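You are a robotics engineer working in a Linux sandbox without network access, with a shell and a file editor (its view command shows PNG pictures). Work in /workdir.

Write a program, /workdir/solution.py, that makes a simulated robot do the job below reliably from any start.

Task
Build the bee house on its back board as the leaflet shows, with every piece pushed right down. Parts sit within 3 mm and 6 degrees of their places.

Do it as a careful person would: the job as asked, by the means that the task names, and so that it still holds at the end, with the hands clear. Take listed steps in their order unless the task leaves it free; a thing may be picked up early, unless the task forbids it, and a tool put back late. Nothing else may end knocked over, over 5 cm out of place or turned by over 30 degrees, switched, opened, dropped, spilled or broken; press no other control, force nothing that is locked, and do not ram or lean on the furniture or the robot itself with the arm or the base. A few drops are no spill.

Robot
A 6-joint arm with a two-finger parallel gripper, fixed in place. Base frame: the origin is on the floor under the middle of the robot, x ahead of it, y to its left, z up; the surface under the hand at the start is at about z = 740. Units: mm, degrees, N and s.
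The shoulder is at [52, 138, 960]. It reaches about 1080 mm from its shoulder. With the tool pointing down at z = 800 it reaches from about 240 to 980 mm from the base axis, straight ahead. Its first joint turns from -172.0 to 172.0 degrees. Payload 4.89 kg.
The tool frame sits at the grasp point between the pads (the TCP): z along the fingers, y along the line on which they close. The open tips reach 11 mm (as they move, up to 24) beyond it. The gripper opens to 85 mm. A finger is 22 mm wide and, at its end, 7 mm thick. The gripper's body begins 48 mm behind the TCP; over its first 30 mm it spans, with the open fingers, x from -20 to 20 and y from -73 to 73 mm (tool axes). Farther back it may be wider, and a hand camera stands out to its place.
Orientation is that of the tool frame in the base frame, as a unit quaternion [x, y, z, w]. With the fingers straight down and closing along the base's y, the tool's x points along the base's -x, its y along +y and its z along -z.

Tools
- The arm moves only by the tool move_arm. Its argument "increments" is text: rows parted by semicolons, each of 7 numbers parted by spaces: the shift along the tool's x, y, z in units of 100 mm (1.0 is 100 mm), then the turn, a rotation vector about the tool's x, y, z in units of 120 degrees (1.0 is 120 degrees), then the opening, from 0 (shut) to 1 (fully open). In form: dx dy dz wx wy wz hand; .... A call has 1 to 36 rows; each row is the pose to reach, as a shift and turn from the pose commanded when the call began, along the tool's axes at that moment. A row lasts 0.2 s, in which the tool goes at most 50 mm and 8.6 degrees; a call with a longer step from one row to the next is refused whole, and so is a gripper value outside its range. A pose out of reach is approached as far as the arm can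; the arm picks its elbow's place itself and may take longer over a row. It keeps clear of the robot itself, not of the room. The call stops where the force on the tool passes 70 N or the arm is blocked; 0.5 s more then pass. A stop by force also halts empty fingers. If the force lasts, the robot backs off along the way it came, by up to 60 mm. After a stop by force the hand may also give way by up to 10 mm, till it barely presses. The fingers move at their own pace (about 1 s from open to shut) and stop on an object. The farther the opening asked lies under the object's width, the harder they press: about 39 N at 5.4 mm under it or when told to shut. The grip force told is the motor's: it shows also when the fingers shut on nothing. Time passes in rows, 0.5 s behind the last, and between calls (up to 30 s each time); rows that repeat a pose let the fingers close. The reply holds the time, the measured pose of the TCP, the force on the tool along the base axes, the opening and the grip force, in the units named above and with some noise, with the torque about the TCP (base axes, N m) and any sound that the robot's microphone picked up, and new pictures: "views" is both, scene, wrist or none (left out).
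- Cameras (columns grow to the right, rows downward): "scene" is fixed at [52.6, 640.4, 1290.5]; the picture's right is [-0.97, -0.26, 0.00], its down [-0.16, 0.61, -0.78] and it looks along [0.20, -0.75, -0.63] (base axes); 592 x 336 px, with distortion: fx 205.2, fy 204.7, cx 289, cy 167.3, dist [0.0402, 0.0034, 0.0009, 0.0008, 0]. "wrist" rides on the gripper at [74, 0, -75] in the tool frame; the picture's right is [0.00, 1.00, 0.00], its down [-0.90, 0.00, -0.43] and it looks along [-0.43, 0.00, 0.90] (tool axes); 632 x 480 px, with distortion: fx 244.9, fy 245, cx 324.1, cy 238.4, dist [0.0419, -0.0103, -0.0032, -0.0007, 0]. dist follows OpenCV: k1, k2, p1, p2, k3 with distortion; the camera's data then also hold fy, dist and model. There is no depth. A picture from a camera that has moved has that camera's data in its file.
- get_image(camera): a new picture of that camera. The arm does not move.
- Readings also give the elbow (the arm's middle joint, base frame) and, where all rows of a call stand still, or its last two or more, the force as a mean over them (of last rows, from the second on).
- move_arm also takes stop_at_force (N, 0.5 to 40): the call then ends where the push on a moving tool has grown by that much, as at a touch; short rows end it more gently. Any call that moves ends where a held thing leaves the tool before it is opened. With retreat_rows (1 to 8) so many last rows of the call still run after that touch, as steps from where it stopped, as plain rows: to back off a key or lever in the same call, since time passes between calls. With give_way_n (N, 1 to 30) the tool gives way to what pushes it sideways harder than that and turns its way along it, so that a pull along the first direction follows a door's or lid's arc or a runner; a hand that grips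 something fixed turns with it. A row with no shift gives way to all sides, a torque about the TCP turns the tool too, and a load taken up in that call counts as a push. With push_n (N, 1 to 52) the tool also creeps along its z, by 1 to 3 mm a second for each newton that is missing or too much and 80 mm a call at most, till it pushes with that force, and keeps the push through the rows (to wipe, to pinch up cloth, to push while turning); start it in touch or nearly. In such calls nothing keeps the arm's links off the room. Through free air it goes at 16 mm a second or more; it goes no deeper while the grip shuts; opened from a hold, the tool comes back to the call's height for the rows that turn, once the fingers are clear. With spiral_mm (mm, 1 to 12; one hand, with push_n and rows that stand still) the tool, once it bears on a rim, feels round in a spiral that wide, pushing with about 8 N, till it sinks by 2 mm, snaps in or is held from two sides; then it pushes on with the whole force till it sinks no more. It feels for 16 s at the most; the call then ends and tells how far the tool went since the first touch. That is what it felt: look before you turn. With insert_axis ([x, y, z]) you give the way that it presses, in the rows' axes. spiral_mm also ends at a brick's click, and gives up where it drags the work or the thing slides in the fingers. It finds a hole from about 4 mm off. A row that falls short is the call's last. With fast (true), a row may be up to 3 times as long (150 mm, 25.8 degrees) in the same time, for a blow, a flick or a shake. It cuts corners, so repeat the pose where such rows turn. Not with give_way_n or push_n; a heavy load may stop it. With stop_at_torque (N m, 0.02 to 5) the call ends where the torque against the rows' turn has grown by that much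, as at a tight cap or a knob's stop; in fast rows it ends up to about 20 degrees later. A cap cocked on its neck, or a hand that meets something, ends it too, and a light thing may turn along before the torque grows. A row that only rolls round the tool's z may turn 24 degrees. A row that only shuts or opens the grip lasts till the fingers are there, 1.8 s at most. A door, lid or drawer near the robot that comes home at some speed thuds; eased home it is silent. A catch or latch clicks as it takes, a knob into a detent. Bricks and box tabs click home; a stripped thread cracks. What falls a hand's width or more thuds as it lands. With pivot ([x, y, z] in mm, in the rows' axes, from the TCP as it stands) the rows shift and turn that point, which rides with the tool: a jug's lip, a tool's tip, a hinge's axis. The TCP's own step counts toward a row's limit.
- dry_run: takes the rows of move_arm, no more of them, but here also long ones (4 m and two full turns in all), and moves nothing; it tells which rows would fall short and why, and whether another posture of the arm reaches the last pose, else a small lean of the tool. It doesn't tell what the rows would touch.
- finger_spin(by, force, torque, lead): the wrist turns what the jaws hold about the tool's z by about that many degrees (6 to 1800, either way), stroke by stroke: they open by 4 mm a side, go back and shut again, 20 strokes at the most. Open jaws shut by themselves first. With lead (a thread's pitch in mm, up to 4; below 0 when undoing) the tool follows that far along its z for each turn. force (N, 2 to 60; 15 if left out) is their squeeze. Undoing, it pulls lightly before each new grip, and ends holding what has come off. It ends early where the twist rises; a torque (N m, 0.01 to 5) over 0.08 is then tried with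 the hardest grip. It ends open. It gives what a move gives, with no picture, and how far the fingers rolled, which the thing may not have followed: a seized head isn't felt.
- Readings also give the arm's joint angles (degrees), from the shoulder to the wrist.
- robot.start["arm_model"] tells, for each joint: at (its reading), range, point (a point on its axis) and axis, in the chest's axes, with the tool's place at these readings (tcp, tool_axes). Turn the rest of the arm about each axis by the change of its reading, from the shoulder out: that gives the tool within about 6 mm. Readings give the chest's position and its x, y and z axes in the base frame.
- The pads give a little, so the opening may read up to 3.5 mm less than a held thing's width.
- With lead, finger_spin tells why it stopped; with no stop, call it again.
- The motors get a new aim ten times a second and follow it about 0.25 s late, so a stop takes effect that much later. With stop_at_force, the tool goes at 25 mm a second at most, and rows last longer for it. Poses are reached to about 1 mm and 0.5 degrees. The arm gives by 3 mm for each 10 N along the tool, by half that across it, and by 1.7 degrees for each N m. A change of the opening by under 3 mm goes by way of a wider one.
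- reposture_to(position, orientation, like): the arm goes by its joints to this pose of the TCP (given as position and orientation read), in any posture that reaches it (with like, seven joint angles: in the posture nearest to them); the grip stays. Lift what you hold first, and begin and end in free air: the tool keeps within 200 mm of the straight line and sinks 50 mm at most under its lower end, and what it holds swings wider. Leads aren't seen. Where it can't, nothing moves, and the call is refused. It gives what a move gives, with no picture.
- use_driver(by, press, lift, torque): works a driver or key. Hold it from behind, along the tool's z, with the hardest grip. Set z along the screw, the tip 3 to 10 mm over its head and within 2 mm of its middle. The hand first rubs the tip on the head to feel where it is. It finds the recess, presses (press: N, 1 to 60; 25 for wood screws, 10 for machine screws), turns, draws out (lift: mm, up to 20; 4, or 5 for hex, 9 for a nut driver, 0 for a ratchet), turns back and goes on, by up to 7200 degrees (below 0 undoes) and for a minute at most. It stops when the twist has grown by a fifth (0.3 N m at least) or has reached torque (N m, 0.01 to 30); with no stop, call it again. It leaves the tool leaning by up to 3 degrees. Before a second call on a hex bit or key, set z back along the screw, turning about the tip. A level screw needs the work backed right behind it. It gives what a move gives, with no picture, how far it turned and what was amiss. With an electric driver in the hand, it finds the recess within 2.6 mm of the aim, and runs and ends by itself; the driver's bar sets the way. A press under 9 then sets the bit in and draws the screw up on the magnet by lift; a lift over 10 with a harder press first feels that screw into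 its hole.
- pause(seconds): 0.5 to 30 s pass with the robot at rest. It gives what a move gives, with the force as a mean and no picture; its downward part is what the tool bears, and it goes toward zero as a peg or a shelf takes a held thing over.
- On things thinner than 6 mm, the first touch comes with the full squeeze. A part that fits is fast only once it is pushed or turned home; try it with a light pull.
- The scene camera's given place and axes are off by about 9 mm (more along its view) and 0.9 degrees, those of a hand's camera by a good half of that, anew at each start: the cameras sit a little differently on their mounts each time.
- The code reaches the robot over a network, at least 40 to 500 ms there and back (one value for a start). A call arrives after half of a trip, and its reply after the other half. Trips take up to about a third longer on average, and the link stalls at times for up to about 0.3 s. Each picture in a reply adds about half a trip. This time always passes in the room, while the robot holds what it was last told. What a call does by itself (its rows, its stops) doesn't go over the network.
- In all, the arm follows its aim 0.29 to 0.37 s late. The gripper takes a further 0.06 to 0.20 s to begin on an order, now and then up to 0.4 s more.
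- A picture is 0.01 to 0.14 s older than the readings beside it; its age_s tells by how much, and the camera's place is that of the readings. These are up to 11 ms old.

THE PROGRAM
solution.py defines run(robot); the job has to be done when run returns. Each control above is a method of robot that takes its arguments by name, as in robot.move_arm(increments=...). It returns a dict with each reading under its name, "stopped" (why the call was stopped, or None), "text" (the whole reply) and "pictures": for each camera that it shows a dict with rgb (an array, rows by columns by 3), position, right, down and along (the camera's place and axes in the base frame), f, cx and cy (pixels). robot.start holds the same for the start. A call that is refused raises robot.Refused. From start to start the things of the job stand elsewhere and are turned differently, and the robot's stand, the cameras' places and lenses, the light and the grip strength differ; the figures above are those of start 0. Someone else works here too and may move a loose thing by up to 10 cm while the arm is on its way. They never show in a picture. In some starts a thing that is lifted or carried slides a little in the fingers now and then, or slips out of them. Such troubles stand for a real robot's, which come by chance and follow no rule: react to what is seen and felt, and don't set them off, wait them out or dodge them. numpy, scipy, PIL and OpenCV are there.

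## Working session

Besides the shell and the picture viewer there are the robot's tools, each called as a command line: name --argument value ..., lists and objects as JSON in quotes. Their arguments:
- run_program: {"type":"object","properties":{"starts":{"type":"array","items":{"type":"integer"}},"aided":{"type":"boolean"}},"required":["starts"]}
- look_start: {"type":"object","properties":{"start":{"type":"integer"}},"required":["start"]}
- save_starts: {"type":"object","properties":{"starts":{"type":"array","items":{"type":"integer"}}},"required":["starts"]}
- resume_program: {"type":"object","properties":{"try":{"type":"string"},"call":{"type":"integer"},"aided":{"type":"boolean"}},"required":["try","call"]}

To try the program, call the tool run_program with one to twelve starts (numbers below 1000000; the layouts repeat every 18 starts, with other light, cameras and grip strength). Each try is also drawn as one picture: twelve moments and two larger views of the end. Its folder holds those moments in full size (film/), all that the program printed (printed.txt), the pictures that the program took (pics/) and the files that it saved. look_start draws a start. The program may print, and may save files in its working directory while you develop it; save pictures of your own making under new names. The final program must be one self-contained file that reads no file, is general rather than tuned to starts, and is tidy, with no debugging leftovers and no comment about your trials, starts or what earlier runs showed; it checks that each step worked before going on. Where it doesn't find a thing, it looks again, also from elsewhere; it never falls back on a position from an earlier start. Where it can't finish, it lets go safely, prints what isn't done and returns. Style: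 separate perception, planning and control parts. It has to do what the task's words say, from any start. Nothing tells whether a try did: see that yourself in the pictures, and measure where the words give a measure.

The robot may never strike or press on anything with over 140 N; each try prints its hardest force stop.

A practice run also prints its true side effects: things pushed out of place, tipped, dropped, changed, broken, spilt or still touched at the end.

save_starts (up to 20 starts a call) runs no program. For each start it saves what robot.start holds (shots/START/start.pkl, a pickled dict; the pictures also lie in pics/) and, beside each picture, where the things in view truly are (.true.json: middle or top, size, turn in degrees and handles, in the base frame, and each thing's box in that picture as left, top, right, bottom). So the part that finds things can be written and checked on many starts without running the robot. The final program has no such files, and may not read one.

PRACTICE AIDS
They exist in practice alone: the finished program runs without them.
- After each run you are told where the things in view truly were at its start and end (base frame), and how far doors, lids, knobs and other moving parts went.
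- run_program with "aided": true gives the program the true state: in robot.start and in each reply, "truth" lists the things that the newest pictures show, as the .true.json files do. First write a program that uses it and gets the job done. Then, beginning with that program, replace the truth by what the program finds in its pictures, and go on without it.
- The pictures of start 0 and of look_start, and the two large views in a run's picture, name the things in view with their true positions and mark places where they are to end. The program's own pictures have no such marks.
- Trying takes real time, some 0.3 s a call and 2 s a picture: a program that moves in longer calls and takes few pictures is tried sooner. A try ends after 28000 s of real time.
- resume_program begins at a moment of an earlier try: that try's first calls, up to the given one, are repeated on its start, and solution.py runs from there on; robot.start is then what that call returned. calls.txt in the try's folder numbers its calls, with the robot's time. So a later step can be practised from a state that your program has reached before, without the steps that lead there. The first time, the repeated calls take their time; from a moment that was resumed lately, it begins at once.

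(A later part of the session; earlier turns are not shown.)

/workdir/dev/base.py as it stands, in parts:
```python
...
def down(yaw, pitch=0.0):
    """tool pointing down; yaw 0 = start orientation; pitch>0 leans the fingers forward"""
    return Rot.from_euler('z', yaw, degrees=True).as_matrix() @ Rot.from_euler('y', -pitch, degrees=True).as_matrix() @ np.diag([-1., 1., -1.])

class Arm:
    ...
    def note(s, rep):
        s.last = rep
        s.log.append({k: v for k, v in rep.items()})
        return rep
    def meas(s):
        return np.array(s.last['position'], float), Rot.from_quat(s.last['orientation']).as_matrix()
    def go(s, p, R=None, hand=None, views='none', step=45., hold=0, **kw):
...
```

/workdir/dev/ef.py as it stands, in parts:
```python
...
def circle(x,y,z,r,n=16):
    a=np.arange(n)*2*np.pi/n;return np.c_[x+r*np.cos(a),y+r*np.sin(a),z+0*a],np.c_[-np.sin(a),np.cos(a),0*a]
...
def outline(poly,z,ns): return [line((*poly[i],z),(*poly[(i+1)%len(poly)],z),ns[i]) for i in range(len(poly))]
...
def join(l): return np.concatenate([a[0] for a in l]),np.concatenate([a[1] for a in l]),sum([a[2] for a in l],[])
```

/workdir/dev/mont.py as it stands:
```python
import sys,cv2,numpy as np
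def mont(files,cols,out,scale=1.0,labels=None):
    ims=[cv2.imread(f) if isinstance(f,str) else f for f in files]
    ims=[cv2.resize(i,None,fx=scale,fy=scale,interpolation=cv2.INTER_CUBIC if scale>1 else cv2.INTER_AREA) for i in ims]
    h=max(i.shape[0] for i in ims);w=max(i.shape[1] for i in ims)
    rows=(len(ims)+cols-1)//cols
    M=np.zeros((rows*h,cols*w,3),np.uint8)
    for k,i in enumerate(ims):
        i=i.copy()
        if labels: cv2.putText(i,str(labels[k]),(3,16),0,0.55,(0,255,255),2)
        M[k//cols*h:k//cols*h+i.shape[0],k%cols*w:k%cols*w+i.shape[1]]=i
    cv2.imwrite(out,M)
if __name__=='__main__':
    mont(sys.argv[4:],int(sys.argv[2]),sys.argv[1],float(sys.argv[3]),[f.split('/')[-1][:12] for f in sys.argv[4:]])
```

```bash
cd /workdir; python3 - <<'E'
import pickle,numpy as np
from scipy.spatial.transform import Rotation as Rot
for s in (26,24,19):
    L=pickle.load(open(f'runs/005_start{s}/log.pkl','rb'))
    print(s)
    for r in L[2:12]:
        if 'wrist' not in r['pictures']: continue
        p=r['pictures']['wrist'];R0=np.c_[p['right'],p['down'],p['along']]
        print(r['time'],r['position'],r['orientation'],np.round(R0.T@(np.array(r['position'])-p['position']),1),p['age_s'],r['ft_force'],r['chest position'])
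print(L[5]['text']); print([k for k in L[5]])
E
```

```text
26
4.2 [428.7, -499.6, 999.5] [-0.001, 0.998, 0.002, -0.07] [ -0.4  34.1 107.4] 0.027 [0.1, -0.3, -0.8] [0.0, -0.0, 960.0]
6.6 [430.5, -298.3, 1000.5] [0.0, 0.998, -0.001, -0.07] [ -0.2  34.4 107.4] 0.016 [-0.7, -0.8, -0.2] [0.0, -0.0, 960.0]
9.0 [430.3, -100.2, 1000.8] [0.0, 0.998, -0.001, -0.07] [ -0.3  34.4 107.3] 0.042 [0.6, 0.0, 0.1] [0.0, -0.0, 960.0]
11.4 [428.1, 101.6, 999.8] [0.0, 0.998, -0.001, -0.07] [ -0.2  34.3 107.1] 0.03 [-0.2, -0.7, 0.2] [0.0, -0.0, 960.0]
13.8 [427.9, 300.2, 998.8] [-0.001, 0.998, -0.001, -0.07] [ -0.3  34.4 107.3] 0.032 [0.0, -0.1, -0.1] [0.0, -0.0, 960.0]
16.3 [430.0, 501.0, 997.7] [0.0, 0.998, 0.0, -0.069] [ -0.   34.5 107. ] 0.041 [0.2, 0.4, 0.5] [0.0, -0.0, 960.0]
18.7 [429.2, 700.8, 999.1] [-0.001, 0.998, -0.001, -0.07] [-1.000e-01  3.430e+01  1.075e+02] 0.033 [0.2, 1.1, 0.9] [0.0, -0.0, 960.0]
21.1 [602.3, 629.6, 1000.0] [-0.001, 1.0, 0.002, -0.002] [ -0.2  34.2 107.1] 0.032 [0.0, 0.1, -0.6] [0.0, -0.0, 960.0]
23.9 [740.4, 450.0, 1001.2] [-0.001, 1.0, 0.002, -0.002] [ -0.2  34.4 107.3] 0.023 [0.2, 0.7, 0.2] [0.0, -0.0, 960.0]
26.4 [740.3, 270.9, 1000.3] [-0.001, 1.0, 0.002, -0.002] [ -0.3  34.3 107.1] 0.041 [1.4, 0.8, 0.4] [0.0, -0.0, 960.0]
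24
5.2 [431.0, -500.9, 995.8] [-0.002, 0.998, -0.001, -0.07] [  0.6  34.2 107.3] 0.138 [0.2, 0.6, 0.0] [-0.1, 0.0, 959.9]
7.7 [429.1, -300.5, 1006.4] [0.003, 0.998, 0.001, -0.07] [1.000e-01 3.390e+01 1.069e+02] 0.12 [-0.1, 0.8, 1.0] [-0.1, 0.0, 959.9]
10.3 [431.2, -98.3, 998.9] [-0.002, 0.998, -0.001, -0.07] [  0.2  34.4 107.2] 0.123 [-0.1, 0.0, -0.3] [-0.1, 0.0, 959.9]
12.9 [429.3, 100.1, 995.8] [-0.002, 0.998, -0.001, -0.07] [  0.3  34.3 107. ] 0.139 [0.2, -0.1, 0.2] [-0.1, 0.0, 959.9]
15.5 [434.8, 302.6, 999.1] [-0.002, 0.998, -0.001, -0.07] [-1.000e-01  3.420e+01  1.071e+02] 0.109 [0.6, 0.2, 0.0] [-0.1, 0.0, 959.9]
18.0 [430.6, 499.3, 1002.0] [0.003, 0.998, 0.0, -0.069] [  0.2  34.3 106.9] 0.108 [0.0, -0.7, 0.0] [-0.1, 0.0, 959.9]
20.5 [427.2, 699.1, 1000.2] [0.003, 0.998, 0.001, -0.07] [  0.2  34.1 107.2] 0.137 [-0.2, -0.1, -0.1] [-0.1, 0.0, 959.9]
23.1 [600.9, 626.4, 1005.0] [0.002, 1.0, 0.001, 0.001] [  0.3  34.2 107. ] 0.129 [0.2, -0.3, -0.5] [-0.1, 0.0, 959.9]
25.6 [738.6, 452.2, 1000.9] [0.002, 1.0, 0.002, 0.001] [1.000e-01 3.430e+01 1.068e+02] 0.129 [0.0, 0.2, -0.3] [-0.1, 0.0, 959.9]
28.0 [734.3, 272.1, 1001.3] [0.002, 1.0, 0.002, 0.001] [  0.3  34.1 107. ] 0.123 [0.0, 0.4, -0.2] [-0.1, 0.0, 959.9]
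19
4.8 [427.9, -500.6, 998.8] [-0.001, 0.998, 0.001, -0.068] [  0.2  34.4 107.3] 0.065 [-0.4, 0.6, -0.2] [0.0, -0.1, 959.8]
7.2 [428.7, -299.8, 999.8] [-0.001, 0.998, 0.0, -0.068] [  0.5  34.5 107. ] 0.074 [0.9, 0.8, -0.4] [0.0, -0.1, 959.8]
9.5 [429.4, -101.5, 1000.5] [-0.001, 0.998, 0.0, -0.068] [  0.2  34.4 107.2] 0.067 [-0.5, -0.1, -0.7] [0.0, -0.1, 959.8]
11.8 [429.0, 99.0, 1001.5] [-0.001, 0.998, 0.0, -0.068] [  0.6  34.4 107.3] 0.083 [0.0, 0.3, -1.0] [0.0, -0.1, 959.8]
14.0 [428.7, 298.4, 998.1] [-0.002, 0.998, 0.0, -0.068] [  0.4  34.4 107.3] 0.09 [0.0, 0.5, 0.5] [0.0, -0.1, 959.8]
16.3 [428.5, 498.4, 998.7] [-0.001, 0.998, 0.0, -0.068] [  0.   34.3 107.3] 0.069 [0.3, -0.5, 0.1] [0.0, -0.1, 959.8]
18.6 [429.3, 701.0, 1000.1] [-0.002, 0.998, 0.0, -0.068] [  0.6  34.2 107.3] 0.082 [0.2, 0.8, 0.2] [0.0, -0.1, 959.8]
20.9 [602.7, 631.5, 999.0] [-0.002, 1.0, 0.0, 0.001] [  0.6  34.2 107.5] 0.088 [0.4, 0.4, 0.1] [0.0, -0.1, 959.8]
23.4 [741.7, 451.4, 999.5] [-0.002, 1.0, 0.0, 0.001] [  0.3  34.3 107.3] 0.072 [-0.2, 0.7, -0.4] [0.0, -0.1, 959.8]
25.6 [740.5, 271.6, 998.3] [-0.002, 1.0, 0.0, 0.001] [  0.4  34.5 107.4] 0.068 [0.1, -0.6, 0.1] [0.0, -0.1, 959.8]
time: 11.8
position: [429.0, 99.0, 1001.5]
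orientation: [-0.001, 0.998, 0.0, -0.068]
ft_force: [0.0, 0.3, -1.0]
mean force: [0.39, 0.96, -0.03]
ft_torque: [0.01, 0.04, 0.01]
finger_gap: 85.1
grasp_force: 0.1
joint angles: [-5.1, -10.8, 0.0, 119.0, 100.4, 90.7, -5.2]
elbow: [-17.9, 12.3, 1378.0]
joints allow a turn about the tool's z of: [180.0, -170.0]
chest position: [0.0, -0.1, 959.8]
chest axes: [[1.0, 0.0, 0.0], [0.0, 1.0, 0.0], [0.0, 0.0, 1.0]]
['stopped', 'text', 'time', 'position', 'orientation', 'ft_force', 'mean force', 'ft_torque', 'finger_gap', 'grasp_force', 'joint angles', 'elbow', "joints allow a turn about the tool's z of", 'chest position', 'chest axes', 'truth', 'pictures']
```

```bash
cd /workdir; cat dev/base.py > solution.py; cat >> solution.py <<'E'

def run(robot):
    a = Arm(robot)
    out = open('o.txt', 'w')
    def err(): 
        p, R = a.meas(); return np.round(p - a.p, 1), np.round(Rot.from_matrix(R @ a.R.T).as_rotvec(degrees=True), 1)
    def show(tag): print(tag, *err(), file=out)
    def rows(offs):
        a.note(robot.move_arm(increments='; '.join(' '.join(f'{v:.5f}' for v in np.r_[a.R.T @ o / 100, 0, 0, 0, 1]) for o in offs)))
    a.go([700, 170, 880], down(0), hold=2); show('arrive')
    for ax in range(3):
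        l = []
        for st in (1,) * 6 + (-1,) * 8:
            d = np.zeros(3); d[ax] = st
            a.go(a.p + d, hold=1); l.append(err()[0])
        print('axis', ax, *[' '.join(f'{v:.1f}' for v in c) + ' |' for c in np.array(l).T], file=out)
    rng = np.random.default_rng(0)
    for k in range(4):
        a.go(np.array([700, 170, 900]) + rng.normal(size=3) * [40, 40, 10], down(rng.normal() * 20))
        a.go([700, 170, 880], down(0), hold=2); show('arrive')
        a.go(a.p, hold=8); show(' wait')
        for j in range(3):
            a.go(a.p + [0, 0, -10], step=3); show('  down')
    for k in range(4):
        a.go(np.array([700, 170, 900]) + rng.normal(size=3) * [40, 40, 10], down(rng.normal() * 20))
        a.go([700, 170, 880], down(0), hold=2); show('arrive')
        rows([np.array([1, 1, 1.]) * A * s for A, s in zip(np.linspace(6, 0, 16), np.tile([1, 1, -1, -1], 4))]); show(' dither')
    out.close()
E
```

```text
(no output)
```

run_program --starts '[24]'

```text
start 24: the program ran to its end; ended at 137 s after 79 calls; force stops 0; side effects: none; picture: runs/006_start24/film.png
truly, at the start (base frame, mm): bee house back board middle [744.0, -139.0, 760.0], turned -95.0 degrees; floor board middle [781.0, -13.0, 767.0], turned -3.0 degrees; side board middle [790.0, 41.0, 767.0], turned -14.0 degrees; roof board middle [807.0, 112.0, 767.0], turned -14.0 degrees; shelf board middle [606.0, 28.0, 767.0], turned -122.0 degrees; side board middle [776.0, 184.0, 767.0], turned -4.0 degrees; roof board middle [695.0, 237.0, 767.0], turned 4.0 degrees; ridge post middle [906.0, -74.0, 767.0], turned 123.0 degrees; nesting block middle [539.0, -243.0, 754.0], turned 103.0 degrees; bamboo tube middle [681.0, -487.0, 764.0],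 turned 42.0 degrees; bamboo tube middle [767.0, -343.0, 768.0], turned -103.0 degrees; bamboo tube middle [724.0, -503.0, 764.0], turned -156.0 degrees; bamboo tube middle [913.0, -216.0, 764.0], turned -139.0 degrees; bamboo tube middle [913.0, -533.0, 764.0], turned 172.0 degrees; bamboo tube middle [886.0, -353.0, 764.0], turned -99.0 degrees; bamboo tube middle [609.0, -596.0, 764.0], turned 146.0 degrees
truly, at the end (base frame, mm): bee house back board middle [744.0, -139.0, 760.0], turned -95.0 degrees; floor board middle [781.0, -13.0, 767.0], turned -3.0 degrees; side board middle [790.0, 41.0, 767.0], turned -14.0 degrees; roof board middle [807.0, 112.0, 767.0], turned -14.0 degrees; shelf board middle [606.0, 28.0, 767.0], turned -122.0 degrees; side board middle [776.0, 184.0, 767.0], turned -4.0 degrees; roof board middle [695.0, 237.0, 767.0], turned 4.0 degrees; ridge post middle [906.0, -74.0, 767.0], turned 123.0 degrees; nesting block middle [539.0, -243.0, 754.0], turned 103.0 degrees; bamboo tube middle [681.0, -487.0, 764.0], turned 42.0 degrees; bamboo tube middle [767.0, -343.0, 768.0], turned -103.0 degrees; bamboo tube middle [724.0, -503.0, 764.0], turned -156.0 degrees; bamboo tube middle [913.0, -216.0, 764.0], turned -139.0 degrees; bamboo tube middle [913.0, -533.0, 764.0], turned 172.0 degrees; bamboo tube middle [886.0, -353.0, 764.0], turned -99.0 degrees; bamboo tube middle [609.0, -596.0, 764.0], turned 146.0 degrees
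```

```bash
cd /workdir; cat runs/006*/o.txt
```

```text
arrive [ 1.5  0.2 -3. ] [0. 0. 0.]
axis 0 1.3 0.2 0.5 0.1 0.2 0.3 0.3 0.2 -0.8 -0.8 0.2 0.2 0.2 0.2 | 0.6 0.5 -0.5 0.8 -0.4 -0.1 -0.3 -0.5 0.3 0.1 0.2 0.9 -0.2 -0.4 | -1.7 -0.4 -0.5 -0.6 -0.5 -0.6 -0.8 -0.6 -0.6 0.4 0.4 0.6 0.6 -0.3 |
axis 1 0.1 0.4 0.2 0.3 0.1 0.0 -0.1 0.1 0.4 0.4 0.9 0.9 0.0 0.0 | 0.4 0.1 0.2 0.2 0.1 0.8 0.7 0.8 0.8 0.7 0.1 0.2 0.1 1.2 | 0.7 0.5 0.7 0.7 0.4 0.6 0.6 0.6 -0.2 -0.2 0.2 0.1 0.4 0.4 |
axis 2 -0.7 -0.4 0.0 0.8 0.8 0.8 1.0 0.0 -0.4 0.1 0.1 -0.2 -0.2 -0.1 | 1.1 1.1 0.9 1.3 1.1 1.1 0.1 -0.2 1.1 0.9 0.9 0.9 1.0 -0.1 | 0.0 0.0 0.7 0.7 0.6 -0.4 0.4 -0.4 -0.3 -0.2 0.8 0.7 -0.5 -0.4 |
arrive [-1.4  0.4  0.2] [-0.  -0.1 -0. ]
 wait [-1.3  0.3  0.3] [-0.  -0.1 -0. ]
  down [0.4 0.6 1. ] [-0.  -0.1 -0. ]
  down [ 0.3 -0.2  0.3] [0. 0. 0.]
  down [0.3 0.  0.2] [0. 0. 0.]
arrive [-0.4 -0.5  1.3] [0.  0.1 0.3]
 wait [-0.4 -0.4  1.3] [0.  0.1 0.3]
  down [-0.3 -0.4  0.6] [0.  0.1 0.3]
  down [0.8 0.8 0.6] [0.  0.1 0.3]
  down [-0.4  0.6  0.9] [0.  0.1 0.3]
arrive [-2.3 -0.8  1.2] [-0.1  0.1  0.3]
 wait [-2.4 -0.9  1.2] [-0.   0.1  0.3]
  down [-0.2 -0.7  1. ] [-0.   0.1  0.3]
  down [-1.1 -0.1 -0.2] [-0.   0.1  0.3]
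  down [-0.1  0.6  0.3] [-0.1  0.1  0.3]
arrive [0.1 3.7 1.3] [-0.1  0.1  0.1]
 wait [0.1 3.6 1.4] [-0.1  0.1  0.1]
  down [0.4 1.7 0.3] [-0.1  0.1  0.1]
  down [ 0.1 -0.1  0.8] [-0.1  0.1  0.1]
  down [0.  0.5 1.2] [-0.1  0.1  0.1]
arrive [0.3 0.7 0.7] [-0.1 -0.2  0.1]
 dither [ 0.6 -0.8  0.8] [-0.1 -0.2  0.1]
arrive [ 1.6 -0.7  1.2] [-0.1 -0.1  0.2]
 dither [ 0.2  0.6 -0.3] [-0.1 -0.1  0.2]
arrive [-0.5 -0.8  1. ] [-0.1 -0.2 -0.1]
 dither [ 0.4 -0.4  0.6] [-0.1 -0.1 -0.2]
arrive [-1.  -0.3  2. ] [-0.1 -0.1  0.2]
 dither [0.7 0.9 0.5] [-0.1 -0.1  0.1]
```

```bash
cd /workdir
cat > src/00_head.py <<'E'
"""Builds the bee house on its back board, step by step as the leaflet shows.

Parts of the program:
  kit         the shapes of the pieces and their places in the house
  perception  wrist pictures, edge fitting, camera calibration, finding things
  planning    reach, clearance of the hand, grasps, free places on the table
  control     arm motions
  job         the leaflet's steps, each with its check and its recovery

Lengths are in mm, angles in degrees, forces in N. A pose is a 4 x 4 matrix.
"""
import itertools

import cv2
import numpy as np
from scipy import ndimage
from scipy.spatial.transform import Rotation

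UP = np.array([0.0, 0.0, 1.0])


# ======================================================================================
# Geometry
# ======================================================================================

def unit(v):
    return v / (np.linalg.norm(v, axis=-1, keepdims=True) + 1e-12)


def wrap(angle, period=360.0):
    return (angle + period / 2) % period - period / 2


def turn(axis, angle):
    return Rotation.from_rotvec(np.asarray(axis, float) * angle, degrees=True).as_matrix()


def pose(rotation=None, position=(0, 0, 0)):
    result = np.eye(4)
    if rotation is not None:
        result[:3, :3] = rotation
    result[:3, 3] = position
    return result


def flat_pose(x, y, z, yaw=0.0):
    return pose(turn(UP, yaw), (x, y, z))


def inverse(frame):
    return pose(frame[:3, :3].T, -frame[:3, :3].T @ frame[:3, 3])


def apply(frame, points):
    return np.asarray(points, float) @ frame[:3, :3].T + frame[:3, 3]


def shifted(frame, offset):
    return pose(frame[:3, :3], frame[:3, 3] + offset)


def yaw_of(frame):
    return np.degrees(np.arctan2(frame[1, 0], frame[0, 0]))


def angle_between(a, b):
    return np.degrees(np.arccos(np.clip(np.dot(unit(a), unit(b)), -1, 1)))


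def rotation_vector(rotation):
    return Rotation.from_matrix(rotation).as_rotvec(degrees=True)


def rectangle(length, width, x=0.0, y=0.0):
    return np.array([(-1, -1), (1, -1), (1, 1), (-1, 1)]) * (length / 2, width / 2) + (x, y)


def ring(radius, count, x=0.0, y=0.0):
    angles = np.arange(count) * 2 * np.pi / count
    return np.c_[x + radius * np.cos(angles), y + radius * np.sin(angles)]


class Solid:
    """A convex body, as the planes that bound it, and a ball that holds it."""

    def __init__(self, normals, offsets, centre, radius):
        self.normals, self.offsets, self.centre, self.radius = normals, offsets, centre, radius

    @classmethod
    def prism(cls, outline, bottom, top):
        sides = np.roll(outline, -1, axis=0) - outline
        normals = unit(np.c_[sides[:, 1], -sides[:, 0]])
        middle = outline.mean(axis=0)
        radius = np.hypot(np.linalg.norm(outline - middle, axis=1).max(), (top - bottom) / 2)
        return cls(np.vstack([np.c_[normals, np.zeros(len(normals))], UP, -UP]),
                   np.r_[(normals * outline).sum(axis=1), top, -bottom],
                   np.r_[middle, (bottom + top) / 2], radius)

    def moved(self, frame):
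        normals = self.normals @ frame[:3, :3].T
        return Solid(normals, self.offsets + normals @ frame[:3, 3], apply(frame, self.centre), self.radius)

    def distance(self, points):
        """A lower bound of each point's distance; negative inside."""
        return (points @ self.normals.T - self.offsets).max(axis=-1)

    def hides(self, points, eye, margin):
        """Tells for each point whether the solid, grown by margin, lies between it and the eye."""
        outside = points @ self.normals.T - self.offsets - margin
        rate = (eye - points) @ self.normals.T
        with np.errstate(divide="ignore", invalid="ignore"):
            crossing = -outside / rate
        enters = np.where(rate < 0, crossing, 0).max(axis=1)
        leaves = np.where(rate > 0, crossing, 1).min(axis=1)
        return np.maximum(enters, 0) < np.minimum(leaves, 1)

E
cat > src/10_kit.py <<'E'

# ======================================================================================
# The kit
# ======================================================================================

PEG_HEIGHT = 22.0
BACK_THICKNESS = 18.0
SOCKET = (0.0, 168.0)
BLOCK_MIDDLE = 47.5
TUBE_HOLES = [(-28, 12.5), (0, 12.5), (28, 12.5), (-42, -12.5), (-14, -12.5), (14, -12.5), (42, -12.5)]


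class Shape:
    """A kind of piece. Its origin is in the middle of its foot, and z is up when it stands."""

    def __init__(self, name, length, width, height, symmetry):
        self.name, self.length, self.width, self.height = name, length, width, height
        self.symmetry = symmetry        # the turn about z that leaves it the same; 0 for any
        self.solids, self.holes = [], []
        self.rods, self.ball = [], None     # round surfaces, whose outline depends on the view
        self.points, self.tangents = np.zeros((0, 3)), np.zeros((0, 3))
        self.is_hole, self.weights = np.zeros(0, bool), np.zeros(0)

    def add_edge(self, points, tangents, weight, is_hole=False):
        self.points = np.vstack([self.points, points])
        self.tangents = np.vstack([self.tangents, np.broadcast_to(tangents, points.shape)])
        self.weights = np.r_[self.weights, np.full(len(points), weight)]
        self.is_hole = np.r_[self.is_hole, np.full(len(points), is_hole)]

    def add_line(self, start, end, weight, spacing=7.0):
        start, end = np.array(start, float), np.array(end, float)
        count = max(3, int(np.linalg.norm(end - start) / spacing))
        steps = np.arange(1, count + 1)[:, None] / (count + 1)
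        self.add_edge(start + steps * (end - start), unit(end - start), weight)

    def add_circle(self, x, y, z, radius, weight, is_hole=False):
        spokes = ring(1.0, int(np.clip(2 * radius, 8, 24)))
        flat = np.zeros(len(spokes))
        self.add_edge(np.c_[(x, y) + radius * spokes, flat + z], np.c_[-spokes[:, 1], spokes[:, 0], flat],
                      weight, is_hole)

    def add_prism(self, outline, top):
        self.solids.append(Solid.prism(outline, 0, top))
        for a, b in zip(outline, np.roll(outline, -1, axis=0)):
            self.add_line((*a, top), (*b, top), 1.0)
            self.add_line((*a, 0), (*b, 0), 0.4, spacing=12)
            self.add_line((*a, 0), (*a, top), 0.6, spacing=12)
        return self

    def add_cylinder(self, radius, bottom, top, x=0.0, y=0.0, weight=1.0):
        self.solids.append(Solid.prism(ring(radius, 12, x, y), bottom, top))
        self.rods.append((x, y, radius, bottom, top, 0.7 * weight))
        self.add_circle(x, y, top, radius, weight)
        self.add_circle(x, y, bottom, radius, 0.4 * weight)
        return self

    def add_holes(self, places, radius, through=True, top=None):
        for x, y in places:
            self.holes.append((x, y, radius))
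            self.add_circle(x, y, top or self.height, radius, 1.5, is_hole=True)
            if through:
                self.add_circle(x, y, 0, radius, 1.5, is_hole=True)
        return self

    def edges(self, eye):
        """Points on the edges seen from eye (own frame), with tangents, weights and hole marks."""
        points, tangents, weights = [self.points], [self.tangents], [self.weights]
        for x, y, radius, bottom, top, weight in self.rods:
            away = eye[:2] - (x, y)
            if np.linalg.norm(away) > 3 * radius:
                spread = np.arccos(radius / np.linalg.norm(away))
                count = max(2, int((top - bottom) / 8))
                heights = np.linspace(bottom, top, count + 2)[1:-1]
                for angle in np.arctan2(away[1], away[0]) + np.array([-spread, spread]):
                    foot = (x + radius * np.cos(angle), y + radius * np.sin(angle))
                    points.append(np.c_[np.tile(foot, (count, 1)), heights])
                    tangents.append(np.tile(UP, (count, 1)))
                    weights.append(np.full(count, weight))
        if self.ball:
            centre, radii = self.ball
            away = (eye - centre) / radii
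            far = np.linalg.norm(away)
            first = unit(np.cross(away, (0.3, 0.9, 0.1)))
            axes = np.array([first, np.cross(away / far, first)])
            spokes = ring(1.0, 40)
            points.append(centre + radii * (away / far ** 2 + np.sqrt(max(1 - far ** -2, 0)) * spokes @ axes))
            tangents.append(unit(radii * (np.c_[-spokes[:, 1], spokes[:, 0]] @ axes)))
            weights.append(np.ones(len(spokes)))
        weights = np.concatenate(weights)
        is_hole = np.r_[self.is_hole, np.zeros(len(weights) - len(self.is_hole), bool)]
        return np.vstack(points), np.vstack(tangents), weights, is_hole


def make_board(name, length, hole_offset):
    board = Shape(name, length, 16, 55, 180).add_prism(rectangle(length, 16), 55)
    return board.add_holes([(-hole_offset, 0), (hole_offset, 0)], 4.5)


def make_cone():
    cone = Shape("pine cone", 35, 35, 51, 0).add_cylinder(10.5, 0, 12)
    cone.ball = (np.array([0, 0, 28.0]), np.array([17.0, 17.0, 23.0]))
    cone.solids += [Solid.prism(ring(radius, 12), 28 - half, 28 + half)
                    for radius, half in ((16.5, 6), (13.5, 14), (8, 20))]
    return cone


def make_back_board():
    """Its origin is under the middle of the house's lower edge, and y points at the ridge."""
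    back = Shape("back board", 156, 230, BACK_THICKNESS, 360)
    back.add_prism(np.array([(-78, 0), (78, 0), (78, 152), (0, 230), (-78, 152)], float), BACK_THICKNESS)
    back.add_holes([SOCKET], 13.3, through=False)
    pairs = [(55, 8), (70, 36), (70, 106), (50, 63.5), (44, 87), (30, 121), (71.07, 147.6), (32.88, 185.8)]
    for x, y in [(side * x, y) for x, y in pairs for side in (-1, 1)] + [(0, 218.7)]:
        back.add_cylinder(3.7, BACK_THICKNESS, BACK_THICKNESS + PEG_HEIGHT - 0.6, x, y, weight=0.5)
    return back


BACK = make_back_board()
BLOCK = (Shape("nesting block", 120, 58, 28, 360).add_prism(rectangle(120, 58), 28)
         .add_holes(TUBE_HOLES, 10.05, through=False).add_holes([(-50, 16), (50, 16)], 4.5))
TUBE = Shape("bamboo tube", 17.6, 17.6, 49, 0).add_cylinder(8.8, 0, 49).add_holes([(0, 0)], 5.1)
LOG = (Shape("drilled log", 42, 42, 50, 60).add_cylinder(21, 0, 50)
       .add_holes([(0, 0)], 4.2).add_holes(ring(12.8, 6), 2.3, through=False))
CONE = make_cone()
FLOOR = make_board("floor board", 156, 55)
SHELF = make_board("shelf board", 122, 44)
SIDE = make_board("side board", 108, 35)
ROOF = make_board("roof board", 130, 27)
RIDGE = Shape("ridge post", 16, 16, 55, 90).add_prism(rectangle(16, 16), 55).add_holes([(0, 0)], 4.5)
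BOARDS = (FLOOR, SHELF, SIDE, ROOF)
KIT = {BACK: 1, BLOCK: 1, TUBE: 7, LOG: 2, CONE: 1, FLOOR: 1, SHELF: 1, SIDE: 2, ROOF: 2, RIDGE: 1}


class Body:
    """A thing of some shape at some pose in the base frame."""

    def __init__(self, shape, frame):
        self.shape, self.frame = shape, frame
        self.quality = 0.0      # the share of its edges that the last fit found in the pictures

    @property
    def middle(self):
        return apply(self.frame, (0, 115 if self.shape is BACK else 0, self.shape.height / 2))

    def solids(self):
        return [solid.moved(self.frame) for solid in self.shape.solids]


# The hand, in the tool frame.

FULL_GAP = 85.0


def finger_tip(gap):
    """How far the finger tips reach beyond the tool's origin at this opening."""
    return 24.3 - 13.3 * (gap / FULL_GAP) ** 2.4


def hand_solids(gap):
    """Finger pads, finger backs, links, palm and camera."""
    tip, half = finger_tip(gap), gap / 2
    solids = []
    for side in (-1, 1):
        for width, inner, outer, near, far in ((22, half, half + 7.5, tip - 38, tip),
                                               (16, half + 6, half + 14, tip - 38, tip - 13),
                                               (28, half + 3, half + 22, tip - 52, tip - 32),
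                                               (36, 0, max(half + 31, 55), -80, tip - 46)):
            solids.append(Solid.prism(rectangle(width, outer - inner, 0, side * (inner + outer) / 2), near, far))
    solids.append(Solid.prism(rectangle(76, 90), -170, -60))
    return solids

E
cat > src/20_vision.py <<'E'

# ======================================================================================
# Perception: pictures and edge fitting
# ======================================================================================

class Mount:
    """What has to be added to the wrist camera's given pose to get its true one."""

    def __init__(self):
        self.correction = np.eye(4)


class View:
    """One wrist picture with the poses of camera and tool."""

    def __init__(self, reply, tool, mount):
        picture = reply["pictures"]["wrist"]
        self.rgb = np.asarray(picture["rgb"])[:, :, :3]
        self.smooth = cv2.GaussianBlur(self.rgb.astype(np.float32), (0, 0), 0.6)
        axes = Rotation.from_matrix(np.c_[picture["right"], picture["down"], picture["along"]]).as_matrix()
        self.given = pose(axes, picture["position"])
        self.focus = np.array([picture["f"], picture.get("fy", picture["f"])])
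        self.centre = np.array([picture["cx"], picture["cy"]])
        self.distortion = np.asarray(picture.get("dist", np.zeros(5)), float)
        self.tool, self.gap, self.mount = tool, reply["finger_gap"], mount
        self.hand = [solid.moved(tool) for solid in hand_solids(self.gap)]
        self._slopes = {}

    @property
    def camera(self):
        return self.given @ self.mount.correction

    @property
    def eye(self):
        return self.camera[:3, 3]

    def pixels(self, local):
        """Pixels of points given in the camera's frame; far outside for what it cannot see."""
        depth = np.maximum(local[..., 2], 1e-3)
        x, y = local[..., 0] / depth, local[..., 1] / depth
        square = x * x + y * y
        k1, k2, p1, p2, k3 = self.distortion
        gain = 1 + square * (k1 + square * (k2 + square * k3))
        bent = np.stack([x * gain + 2 * p1 * x * y + p2 * (square + 2 * x * x),
                         y * gain + 2 * p2 * x * y + p1 * (square + 2 * y * y)], axis=-1)
        return np.where((square < 2.8)[..., None], bent * self.focus + self.centre, -1e4)

    def project(self, points):
        return self.pixels(apply(inverse(self.camera), points))

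    def inside(self, pixels, border=6):
        rows, columns = self.rgb.shape[:2]
        return ((pixels >= border) & (pixels < (columns - border, rows - border))).all(axis=-1)

    def sees(self, points, solids=(), hand_margin=1.5):
        """Tells which points are in the picture and not behind the hand or one of the solids."""
        seen = self.inside(self.project(points))
        if not seen.any():
            return seen
        eye, middle = self.eye, points.mean(axis=0)
        spread = np.linalg.norm(points - middle, axis=1).max()
        for group, margin in ((self.hand, hand_margin), (solids, -0.5)):
            for solid in group:
                along = np.clip(np.dot(solid.centre - middle, eye - middle) / np.sum((eye - middle) ** 2), 0, 1)
                if np.linalg.norm(middle + along * (eye - middle) - solid.centre) < solid.radius + spread + 3:
                    seen &= ~solid.hides(points, eye, margin)
        return seen

    def sample(self, image, pixels, method=cv2.INTER_LINEAR):
        pixels = np.asarray(pixels, np.float32)
        grid = pixels.reshape(-1, pixels.shape[-2], 2)
        values = cv2.remap(image, grid[..., 0], grid[..., 1], method, borderMode=cv2.BORDER_REPLICATE)
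        return values.reshape(pixels.shape[:-1] + image.shape[2:])

    def edge_strength(self, pixels, normals, blur):
        """How clearly (0 to 1) the picture shows an edge at these pixels, across these normals."""
        if blur not in self._slopes:
            image = cv2.GaussianBlur(np.log(self.smooth + 25), (0, 0), blur)
            self._slopes[blur] = [cv2.Sobel(image, cv2.CV_32F, *way, scale=blur / 8) for way in ((1, 0), (0, 1))]
        right, down = (self.sample(slope, pixels) for slope in self._slopes[blur])
        across = np.linalg.norm(right * normals[..., :1] + down * normals[..., 1:], axis=-1)
        along = np.linalg.norm(right * normals[..., 1:] - down * normals[..., :1], axis=-1)
        across = np.maximum(across - along, 0)
        return across / (across + 0.08)

    def find_edges(self, pixels, normals, is_hole, reach):
        """Offsets along the normals to the nearest clear edge, and that edge's contrast."""
        steps = np.arange(-reach - 1.5, reach + 1.51, 0.5)
        line = pixels[:, None] + steps[None, :, None] * normals[:, None]
        aside = np.c_[-normals[:, 1], normals[:, 0]][:, None]
        profile = sum(self.sample(self.smooth, line + k * aside, cv2.INTER_CUBIC) for k in (-0.8, 0, 0.8)) / 3
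        change = profile[:, 2:] - profile[:, :-2]
        slope = np.linalg.norm(change, axis=2)
        before, here, after = slope[:, :-2], slope[:, 1:-1], slope[:, 2:]
        contrast = here / (profile[:, 2:-2].mean(axis=2) + 25)
        is_peak = (here >= after) & (here > before) & (~is_hole[:, None] | (change[:, 1:-1].sum(axis=2) > 0))
        steps = steps[2:-2]
        merit = is_peak * contrast / (contrast + 0.12) * np.exp(-0.5 * (steps / (0.7 * reach)) ** 2)
        best = (np.arange(len(pixels)), merit.argmax(axis=1))
        bend = np.minimum(before[best] - 2 * here[best] + after[best], -1e-6)
        offsets = steps[best[1]] + np.clip(0.25 * (before[best] - after[best]) / bend, -0.5, 0.5)
        return offsets, np.where(merit[best] > 0, contrast[best], 0)


def image_normals(view, points, tangents):
    """Pixels of edge points and the edges' normals there; those of a hole point out of it."""
    pixels = view.project(points)
    ahead = unit(view.project(points + 0.1 * tangents) - pixels)
    return pixels, np.stack([-ahead[..., 1], ahead[..., 0]], axis=-1)


def visible_edges(view, body, solids):
    """The edge points of a body that a view should show, in the base frame."""
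    points, tangents, weights, is_hole = body.shape.edges(apply(inverse(body.frame), view.eye))
    tangents = np.where((is_hole & (points[:, 2] == 0))[:, None], -tangents, tangents)
    points, tangents = apply(body.frame, points), tangents @ body.frame[:3, :3].T
    sight = unit(points - view.eye)
    keep = view.sees(points, solids) & (np.abs((sight * tangents).sum(axis=1)) < 0.96)
    keep &= ~is_hole | (np.abs(sight @ body.frame[:3, 2]) > 0.3)
    return points[keep], tangents[keep], weights[keep], is_hole[keep]


class Edges:
    """Where a view shows a body's edges, against where its pose says that they are."""

    LEAST_CONTRAST = 0.035

    def __init__(self, view, body, solids, reach):
        points, tangents, self.weights, is_hole = visible_edges(view, body, solids)
        self.count = len(points)
        if not self.count:
            return
        pixels, normals = image_normals(view, points, tangents)
        self.offsets, contrast = view.find_edges(pixels, normals, is_hole, reach)
        self.trust = self.weights * (contrast > self.LEAST_CONTRAST) * contrast / (contrast + 0.08)
        self.found = (contrast > self.LEAST_CONTRAST) & (np.abs(self.offsets) < 0.9)
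        camera = view.camera
        local = apply(inverse(camera), points)
        scaled = normals * view.focus
        pull = np.c_[scaled, -(scaled * local[:, :2]).sum(axis=1) / local[:, 2]] / local[:, 2:]
        push = pull @ camera[:3, :3].T
        # Pixels of offset for each mm and degree by which the body or the camera moves.
        self.by_body = np.c_[push, np.radians(np.cross(points - body.middle, push))]
        self.by_camera = -np.c_[pull, np.radians(np.cross(local, pull))]


def move_by(frame, pivot, change):
    """The pose after a shift (change[:3]) and a turn (change[3:]) about the pivot."""
    return pose(turn(change[3:], 1), pivot + change[:3]) @ pose(None, -pivot) @ frame


ON_TABLE = np.diag([30.0, 30, 0, 0, 0, 30])
ANY_HEIGHT = np.diag([30.0, 30, 5, 0, 0, 30])
ANY_POSE = np.diag([10.0, 10, 5, 5, 5, 10])


def fit(views, bodies, others=(), freedom=ON_TABLE, reaches=(5, 3, 2, 2), calibrate=False):
    """Moves the bodies till their edges match the views, and rates the match.

    The columns of freedom are the motions that a body may make, each as large as is likely.
    With calibrate, the camera's mount and the height of the table are fitted as well.
    """
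    fixed = [solid for other in others if other not in bodies for solid in other.solids()]
    size = freedom.shape[1]
    shared = size * len(bodies)
    moved = np.zeros(shared + 7)
    shared_freedom = np.array([8.0, 8, 8, 1, 1, 1, 8]) * calibrate
    for reach in reaches:
        solids = fixed + [solid for body in bodies for solid in body.solids()]
        blocks = []
        for index, body in enumerate(bodies):
            found = total = 0.0
            for edges in (Edges(view, body, solids, reach) for view in views):
                if edges.count:
                    columns = np.r_[index * size + np.arange(size), shared + np.arange(7)]
                    slopes = np.c_[edges.by_body @ freedom,
                                   np.c_[edges.by_camera, edges.by_body[:, 2]] * shared_freedom]
                    blocks.append((columns, slopes, edges.offsets, edges.trust))
                    found += edges.weights @ edges.found
                    total += edges.weights.sum()
            body.quality = found / max(total, 12)
        step = np.zeros(len(moved))
        for scale in (reach / 2, reach / 3, reach / 4, reach / 5):
            normal, pull = np.eye(len(moved)), -moved
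            for columns, slopes, offsets, trust in blocks:
                weighted = slopes.T * 2 * trust / (1 + ((offsets - slopes @ step[columns]) / scale) ** 2)
                normal[np.ix_(columns, columns)] += weighted @ slopes
                pull[columns] += weighted @ offsets
            step = np.linalg.solve(normal, pull)
        moved += step
        common = step[shared:] * shared_freedom
        for index, body in enumerate(bodies):
            change = freedom @ step[index * size:(index + 1) * size] + (0, 0, common[6], 0, 0, 0)
            body.frame = move_by(body.frame, body.middle, change)
        if calibrate:
            mount = views[0].mount
            mount.correction = mount.correction @ pose(turn(common[3:6], 1), common[:3])


def best_poses(views, shape, frames, others=(), blur=1.5):
    """Rates many poses of a shape at once, by the edges that the views show there."""
    frames = np.asarray(frames)
    solids = [solid for other in others for solid in other.solids()]
    sums, counts = np.zeros(len(frames)), np.zeros(len(frames))
    _, groups = np.unique(np.round(frames[:, :3, :3].reshape(-1, 9), 3), axis=0, return_inverse=True)
    for group in range(groups.max() + 1):
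        members = np.flatnonzero(groups.ravel() == group)
        body = Body(shape, pose(frames[members[0], :3, :3], frames[members, :3, 3].mean(axis=0)))
        shifts = frames[members, :3, 3] - body.frame[:3, 3]
        for view in views:
            points, tangents, weights, _ = visible_edges(view, body, solids + body.solids())
            if len(points):
                _, normals = image_normals(view, points, tangents)
                sums[members] += view.edge_strength(view.project(points + shifts[:, None]), normals, blur) @ weights
                counts[members] += weights.sum()
    return sums / np.maximum(counts, 12)


def calibrate_on_fingers(views):
    """A first estimate of the camera's place, from where the open fingers are in its pictures."""
    view = views[0]
    still = np.median([each.smooth.mean(axis=2) for each in views], axis=0).astype(np.float32)
    pads = Shape("finger pads", 0, 0, 0, 0)
    inner, outer = view.gap / 2, view.gap / 2 + 7.3
    for side in (-1, 1):
        corners = [(11, outer, -4), (11, outer, 7.3), (11, inner, 7.3), (7, inner, 10.5),
                   (-7, inner, 10.5), (-11, inner, 6), (-11, inner, -26)]
        for index in (0, 1, 3, 5):
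            start, end = (np.array(corner) * (1, side, 1) for corner in corners[index:index + 2][::side])
            pads.add_line(start, end, 1.0, spacing=1.2 if index == 1 else 3)
    to_camera = inverse(view.given) @ view.tool
    points, tangents = apply(to_camera, pads.points), pads.tangents @ to_camera[:3, :3].T
    best = np.zeros(3)
    for span, step, blur in ((np.array([16, 16, 32]), 2.0, 2.0), (np.full(3, 3), 0.5, 1.0)):
        shifts = best + np.stack(np.meshgrid(*(np.arange(-s, s + 0.01, step) for s in span)), -1).reshape(-1, 3)
        pixels = view.pixels(points - shifts[:, None])
        ahead = unit(view.pixels(points + 0.1 * tangents - shifts[:, None]) - pixels)
        across = blur * np.stack([ahead[..., 1], -ahead[..., 0]], axis=-1)
        image = np.log(cv2.GaussianBlur(still, (0, 0), blur) + 25)
        rise = view.sample(image, pixels + across) - view.sample(image, pixels - across)
        best = shifts[rise.mean(axis=1).argmax()]
    view.mount.correction = pose(None, best)

E
cat > dev/build.py <<'E'
import glob,sys
open('/workdir/solution.py','w').write(''.join(open(f).read() for f in sorted(glob.glob('/workdir/src/*.py')))+''.join(open(f).read() for f in sys.argv[1:]))
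E
cat > dev/lib.py <<'E'
import glob,pickle,sys,time
sys.path.insert(0,'/workdir/dev')
for _f in sorted(glob.glob('/workdir/src/*.py')): exec(compile(open(_f).read(),_f,'exec'))
from mont import mont
np.set_printoptions(precision=2,suppress=True,linewidth=200)
def toolof(r): return pose(Rotation.from_quat(r['orientation']).as_matrix(),r['position'])
def load(path):
    L=pickle.load(open(glob.glob(path+'/log.pkl')[0],'rb'));m=Mount()
    return L,[View(r,toolof(r),m) for r in L[1:] if 'wrist' in r['pictures']],m
def draw(view,bodies,others=(),s=2,crop=None):
    im=cv2.resize(np.ascontiguousarray(view.rgb[:,:,::-1]),None,fx=s,fy=s,interpolation=cv2.INTER_CUBIC)
    S=[x for b in list(bodies)+list(others) for x in b.solids()]
    for b in bodies:
        P=visible_edges(view,b,S)[0]
        for q in view.project(P): cv2.circle(im,tuple(int(v) for v in np.round((q+.5)*s-.5)),1,(0,255,0) if b.quality>0.5 else (0,0,255),-1)
    if crop: im=im[crop[2]*s:crop[3]*s,crop[0]*s:crop[1]*s]
    return im
SH={'bee house back board':BACK,**{s.name:s for s in KIT}}
def truth_bodies(T):
    out=[]
    for t in T:
        if t['name'] not in SH: continue
        s=SH[t['name']];f=flat_pose(*t['centre'][:2],t['foot_top_z'][0],t['yaw'])
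        if s is BACK: f=f@flat_pose(0,-115,0)
        out.append(Body(s,f))
    return out
E
cat > dev/t1.py <<'E'
exec(open('dev/lib.py').read())
for s in (18,19,21,23,24,26):
    L,V,m=load(f'runs/005_start{s}')
    t=time.time();calibrate_on_fingers(V[:14]);a=m.correction[:3,3].copy();t1=time.time()
    B=truth_bodies(L[0]['truth']);B0=[b.middle for b in B]
    fit(V,B,reaches=(6,4,3,2,2),calibrate=True)
    print(s,a,m.correction[:3,3],rotation_vector(m.correction[:3,:3]),'t',round(t1-t,1),round(time.time()-t1,1))
    print('  q',np.array([b.quality for b in B]),'d',np.mean([b.middle-c for b,c in zip(B,B0)],0),np.std([b.middle-c for b,c in zip(B,B0)],0))
    if s==26: mont([draw(V[i],B,crop=(0,632,0,360)) for i in (3,15)],1,'dev/a.png')
E
python3 dev/t1.py
```

```text
18 [-15.5  15.5   0. ] [-14.73  18.57   1.28] [ 0.7  -0.04  0.05] t 0.8 3.4
  q [0.21 0.26 0.23 0.17 0.34 0.17 0.39 0.   0.25 0.19 0.34 0.25 0.25 0.24 0.26 0.26] d [-0.21  0.26 -0.79] [1.98 2.05 0.  ]
19 [-0.5 17.5 25. ] [-1.6  15.04 27.42] [-0.31  0.23  0.15] t 0.3 3.2
  q [0.15 0.22 0.27 0.16 0.44 0.18 0.14 0.29 0.12 0.17 0.31 0.2  0.3  0.08 0.14 0.09] d [ 1.36 -0.24 -3.03] [3.51 2.55 0.  ]
21 [-13.   15.    9.5] [-13.08   8.8   16.06] [-0.42  0.16 -0.03] t 0.2 3.2
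  q [0.2  0.32 0.23 0.19 0.24 0.31 0.23 0.15 0.15 0.25 0.22 0.18 0.21 0.21 0.19 0.23] d [ 0.3  -0.64 -8.49] [1.78 2.42 0.  ]
23 [18.  13.   5.5] [14.39 10.72  6.63] [-0.29  0.33 -0.08] t 0.3 3.4
  q [0.2  0.3  0.24 0.21 0.31 0.27 0.22 0.16 0.22 0.2  0.33 0.24 0.25 0.23 0.26 0.17] d [-0.4   0.32 -2.61] [1.64 2.03 0.  ]
24 [-17.5  11.    8.5] [-15.59  11.68   7.56] [ 0.2  -0.25  0.16] t 0.3 3.9
  q [0.16 0.24 0.18 0.22 0.23 0.23 0.24 0.2  0.15 0.14 0.27 0.23 0.24 0.34 0.3  0.17] d [ 0.57 -0.35  0.45] [1.44 2.84 0.  ]
26 [-16.   12.    7.5] [-14.65   9.51  10.48] [ 0.03 -0.05  0.02] t 0.4 4.5
  q [0.23 0.22 0.24 0.21 0.31 0.3  0.44 0.27 0.16 0.24 0.15 0.22 0.36 0.32 0.14 0.22] d [ 0.63  0.27 -3.85] [1.98 2.97 0.  ]
```

View /workdir/dev/a.png

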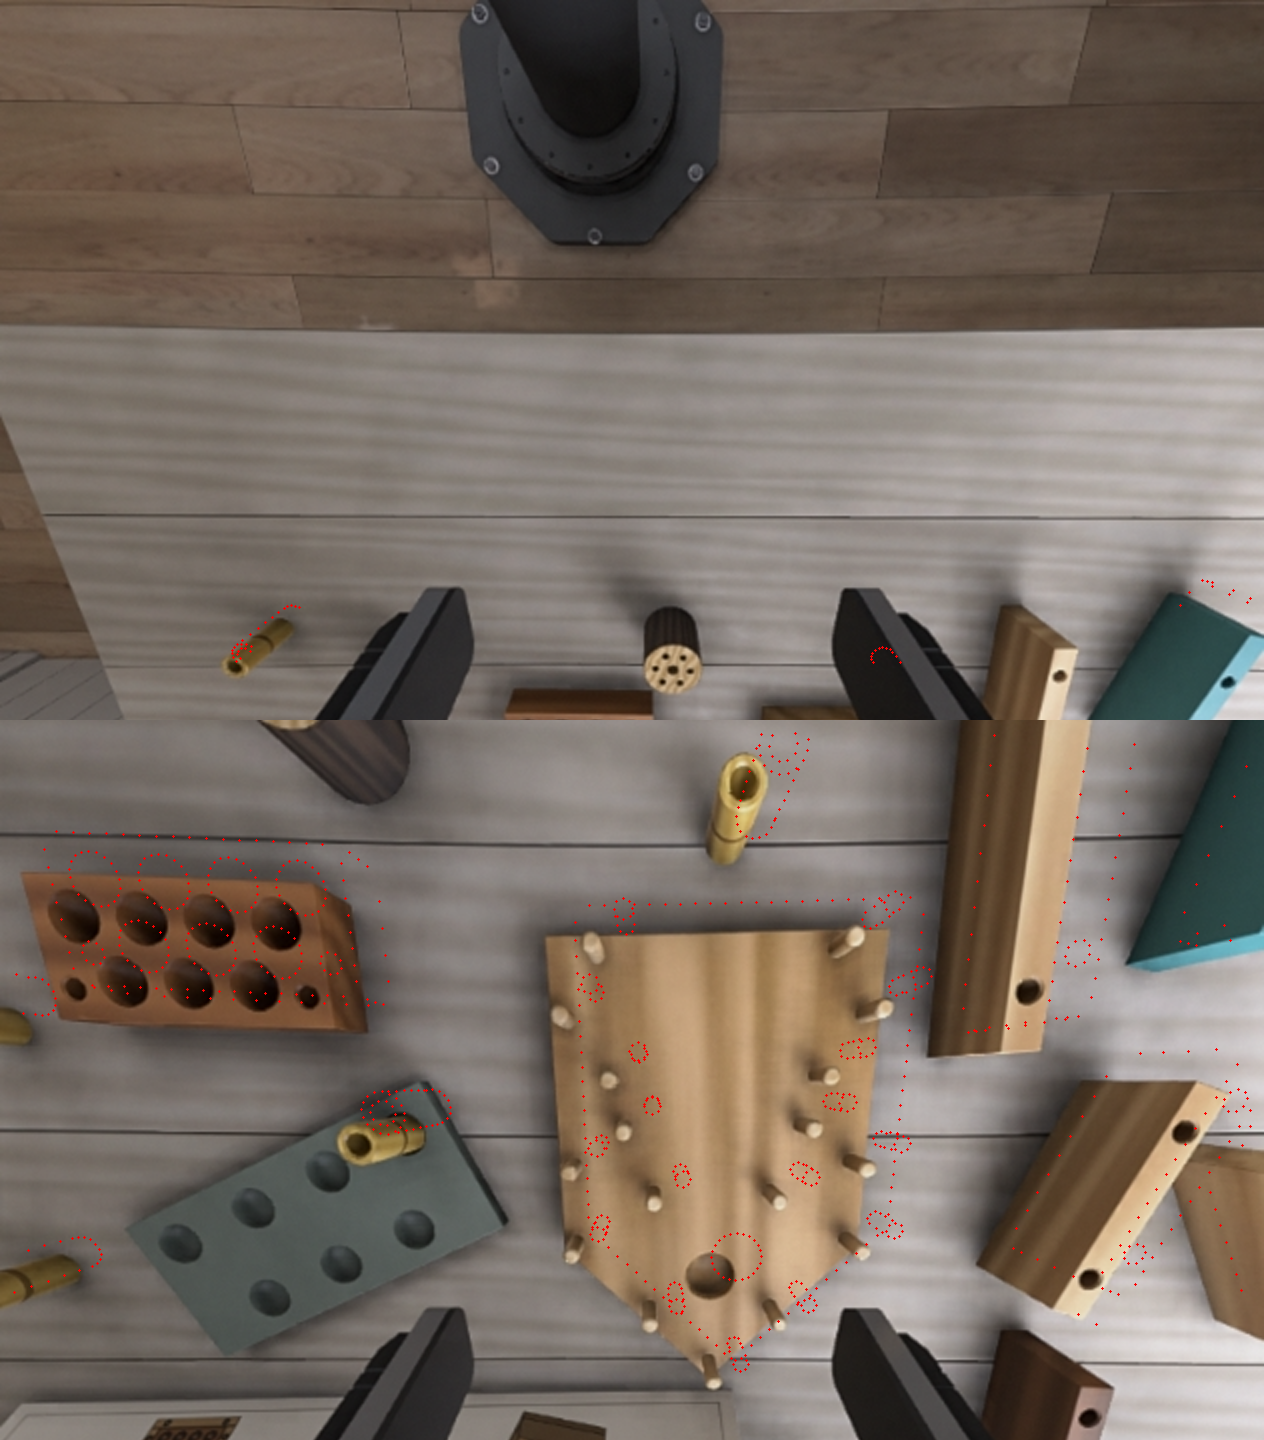

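```bash
cd /workdir; sed -i 's/across = blur \* np.stack(\[ahead\[..., 1\], -ahead\[..., 0\]\], axis=-1)/across = blur * np.stack([-ahead[..., 1], ahead[..., 0]], axis=-1)/' src/20_vision.py; python3 dev/t1.py
```

```text
18 [5.  3.5 6. ] [5.38 3.35 4.49] [ 0.16 -0.35 -0.38] t 1.1 5.4
  q [0.92 0.95 0.96 0.96 0.98 0.97 0.97 0.99 0.97 0.88 0.93 0.86 0.93 0.93 0.87 0.85] d [-0.28 -0.06  0.31] [0.41 0.36 0.  ]
19 [ 4.  -3.5  0. ] [ 1.72 -3.68 -1.45] [ 0.17  0.5  -0.76] t 0.5 6.9
  q [0.92 0.95 0.96 0.96 0.95 0.96 0.97 0.78 0.97 0.89 0.93 0.88 0.88 0.9  0.92 0.93] d [-0.23 -0.65  0.02] [0.31 0.27 0.  ]
21 [2.5 1.5 4. ] [3.06 1.33 3.01] [-0.13 -0.14 -0.2 ] t 0.5 6.6
  q [0.9  0.95 0.93 0.88 0.96 0.89 0.97 0.86 0.95 0.94 0.87 0.87 0.96 0.91 0.93 0.91] d [0.22 0.43 0.62] [0.34 0.2  0.  ]
23 [-5.5  4.5 11. ] [-4.04  3.71 10.61] [-0.35 -0.51  0.08] t 0.5 4.7
  q [0.91 0.96 0.98 0.98 0.98 0.96 0.98 0.91 0.97 0.9  0.96 0.91 0.89 0.91 0.96 0.88] d [-0.39 -0.09  0.32] [0.38 0.25 0.  ]
24 [-0.5 -1.   4.5] [-1.12 -1.09  3.2 ] [ 0.16 -0.41 -0.51] t 0.4 6.5
  q [0.89 0.95 0.95 0.94 0.88 0.95 0.93 0.82 0.97 0.84 0.85 0.88 0.81 0.77 0.78 0.76] d [-0.04 -0.91  0.04] [0.42 0.29 0.  ]
26 [-1.5 -3.   2.5] [-0.55 -3.39  1.97] [-0.36 -0.11 -0.05] t 0.4 7.6
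  q [0.91 0.95 0.93 0.95 0.93 0.97 0.95 0.89 0.95 0.89 0.95 0.95 0.96 0.94 0.87 0.91] d [0.14 0.24 0.26] [0.36 0.31 0.  ]
```

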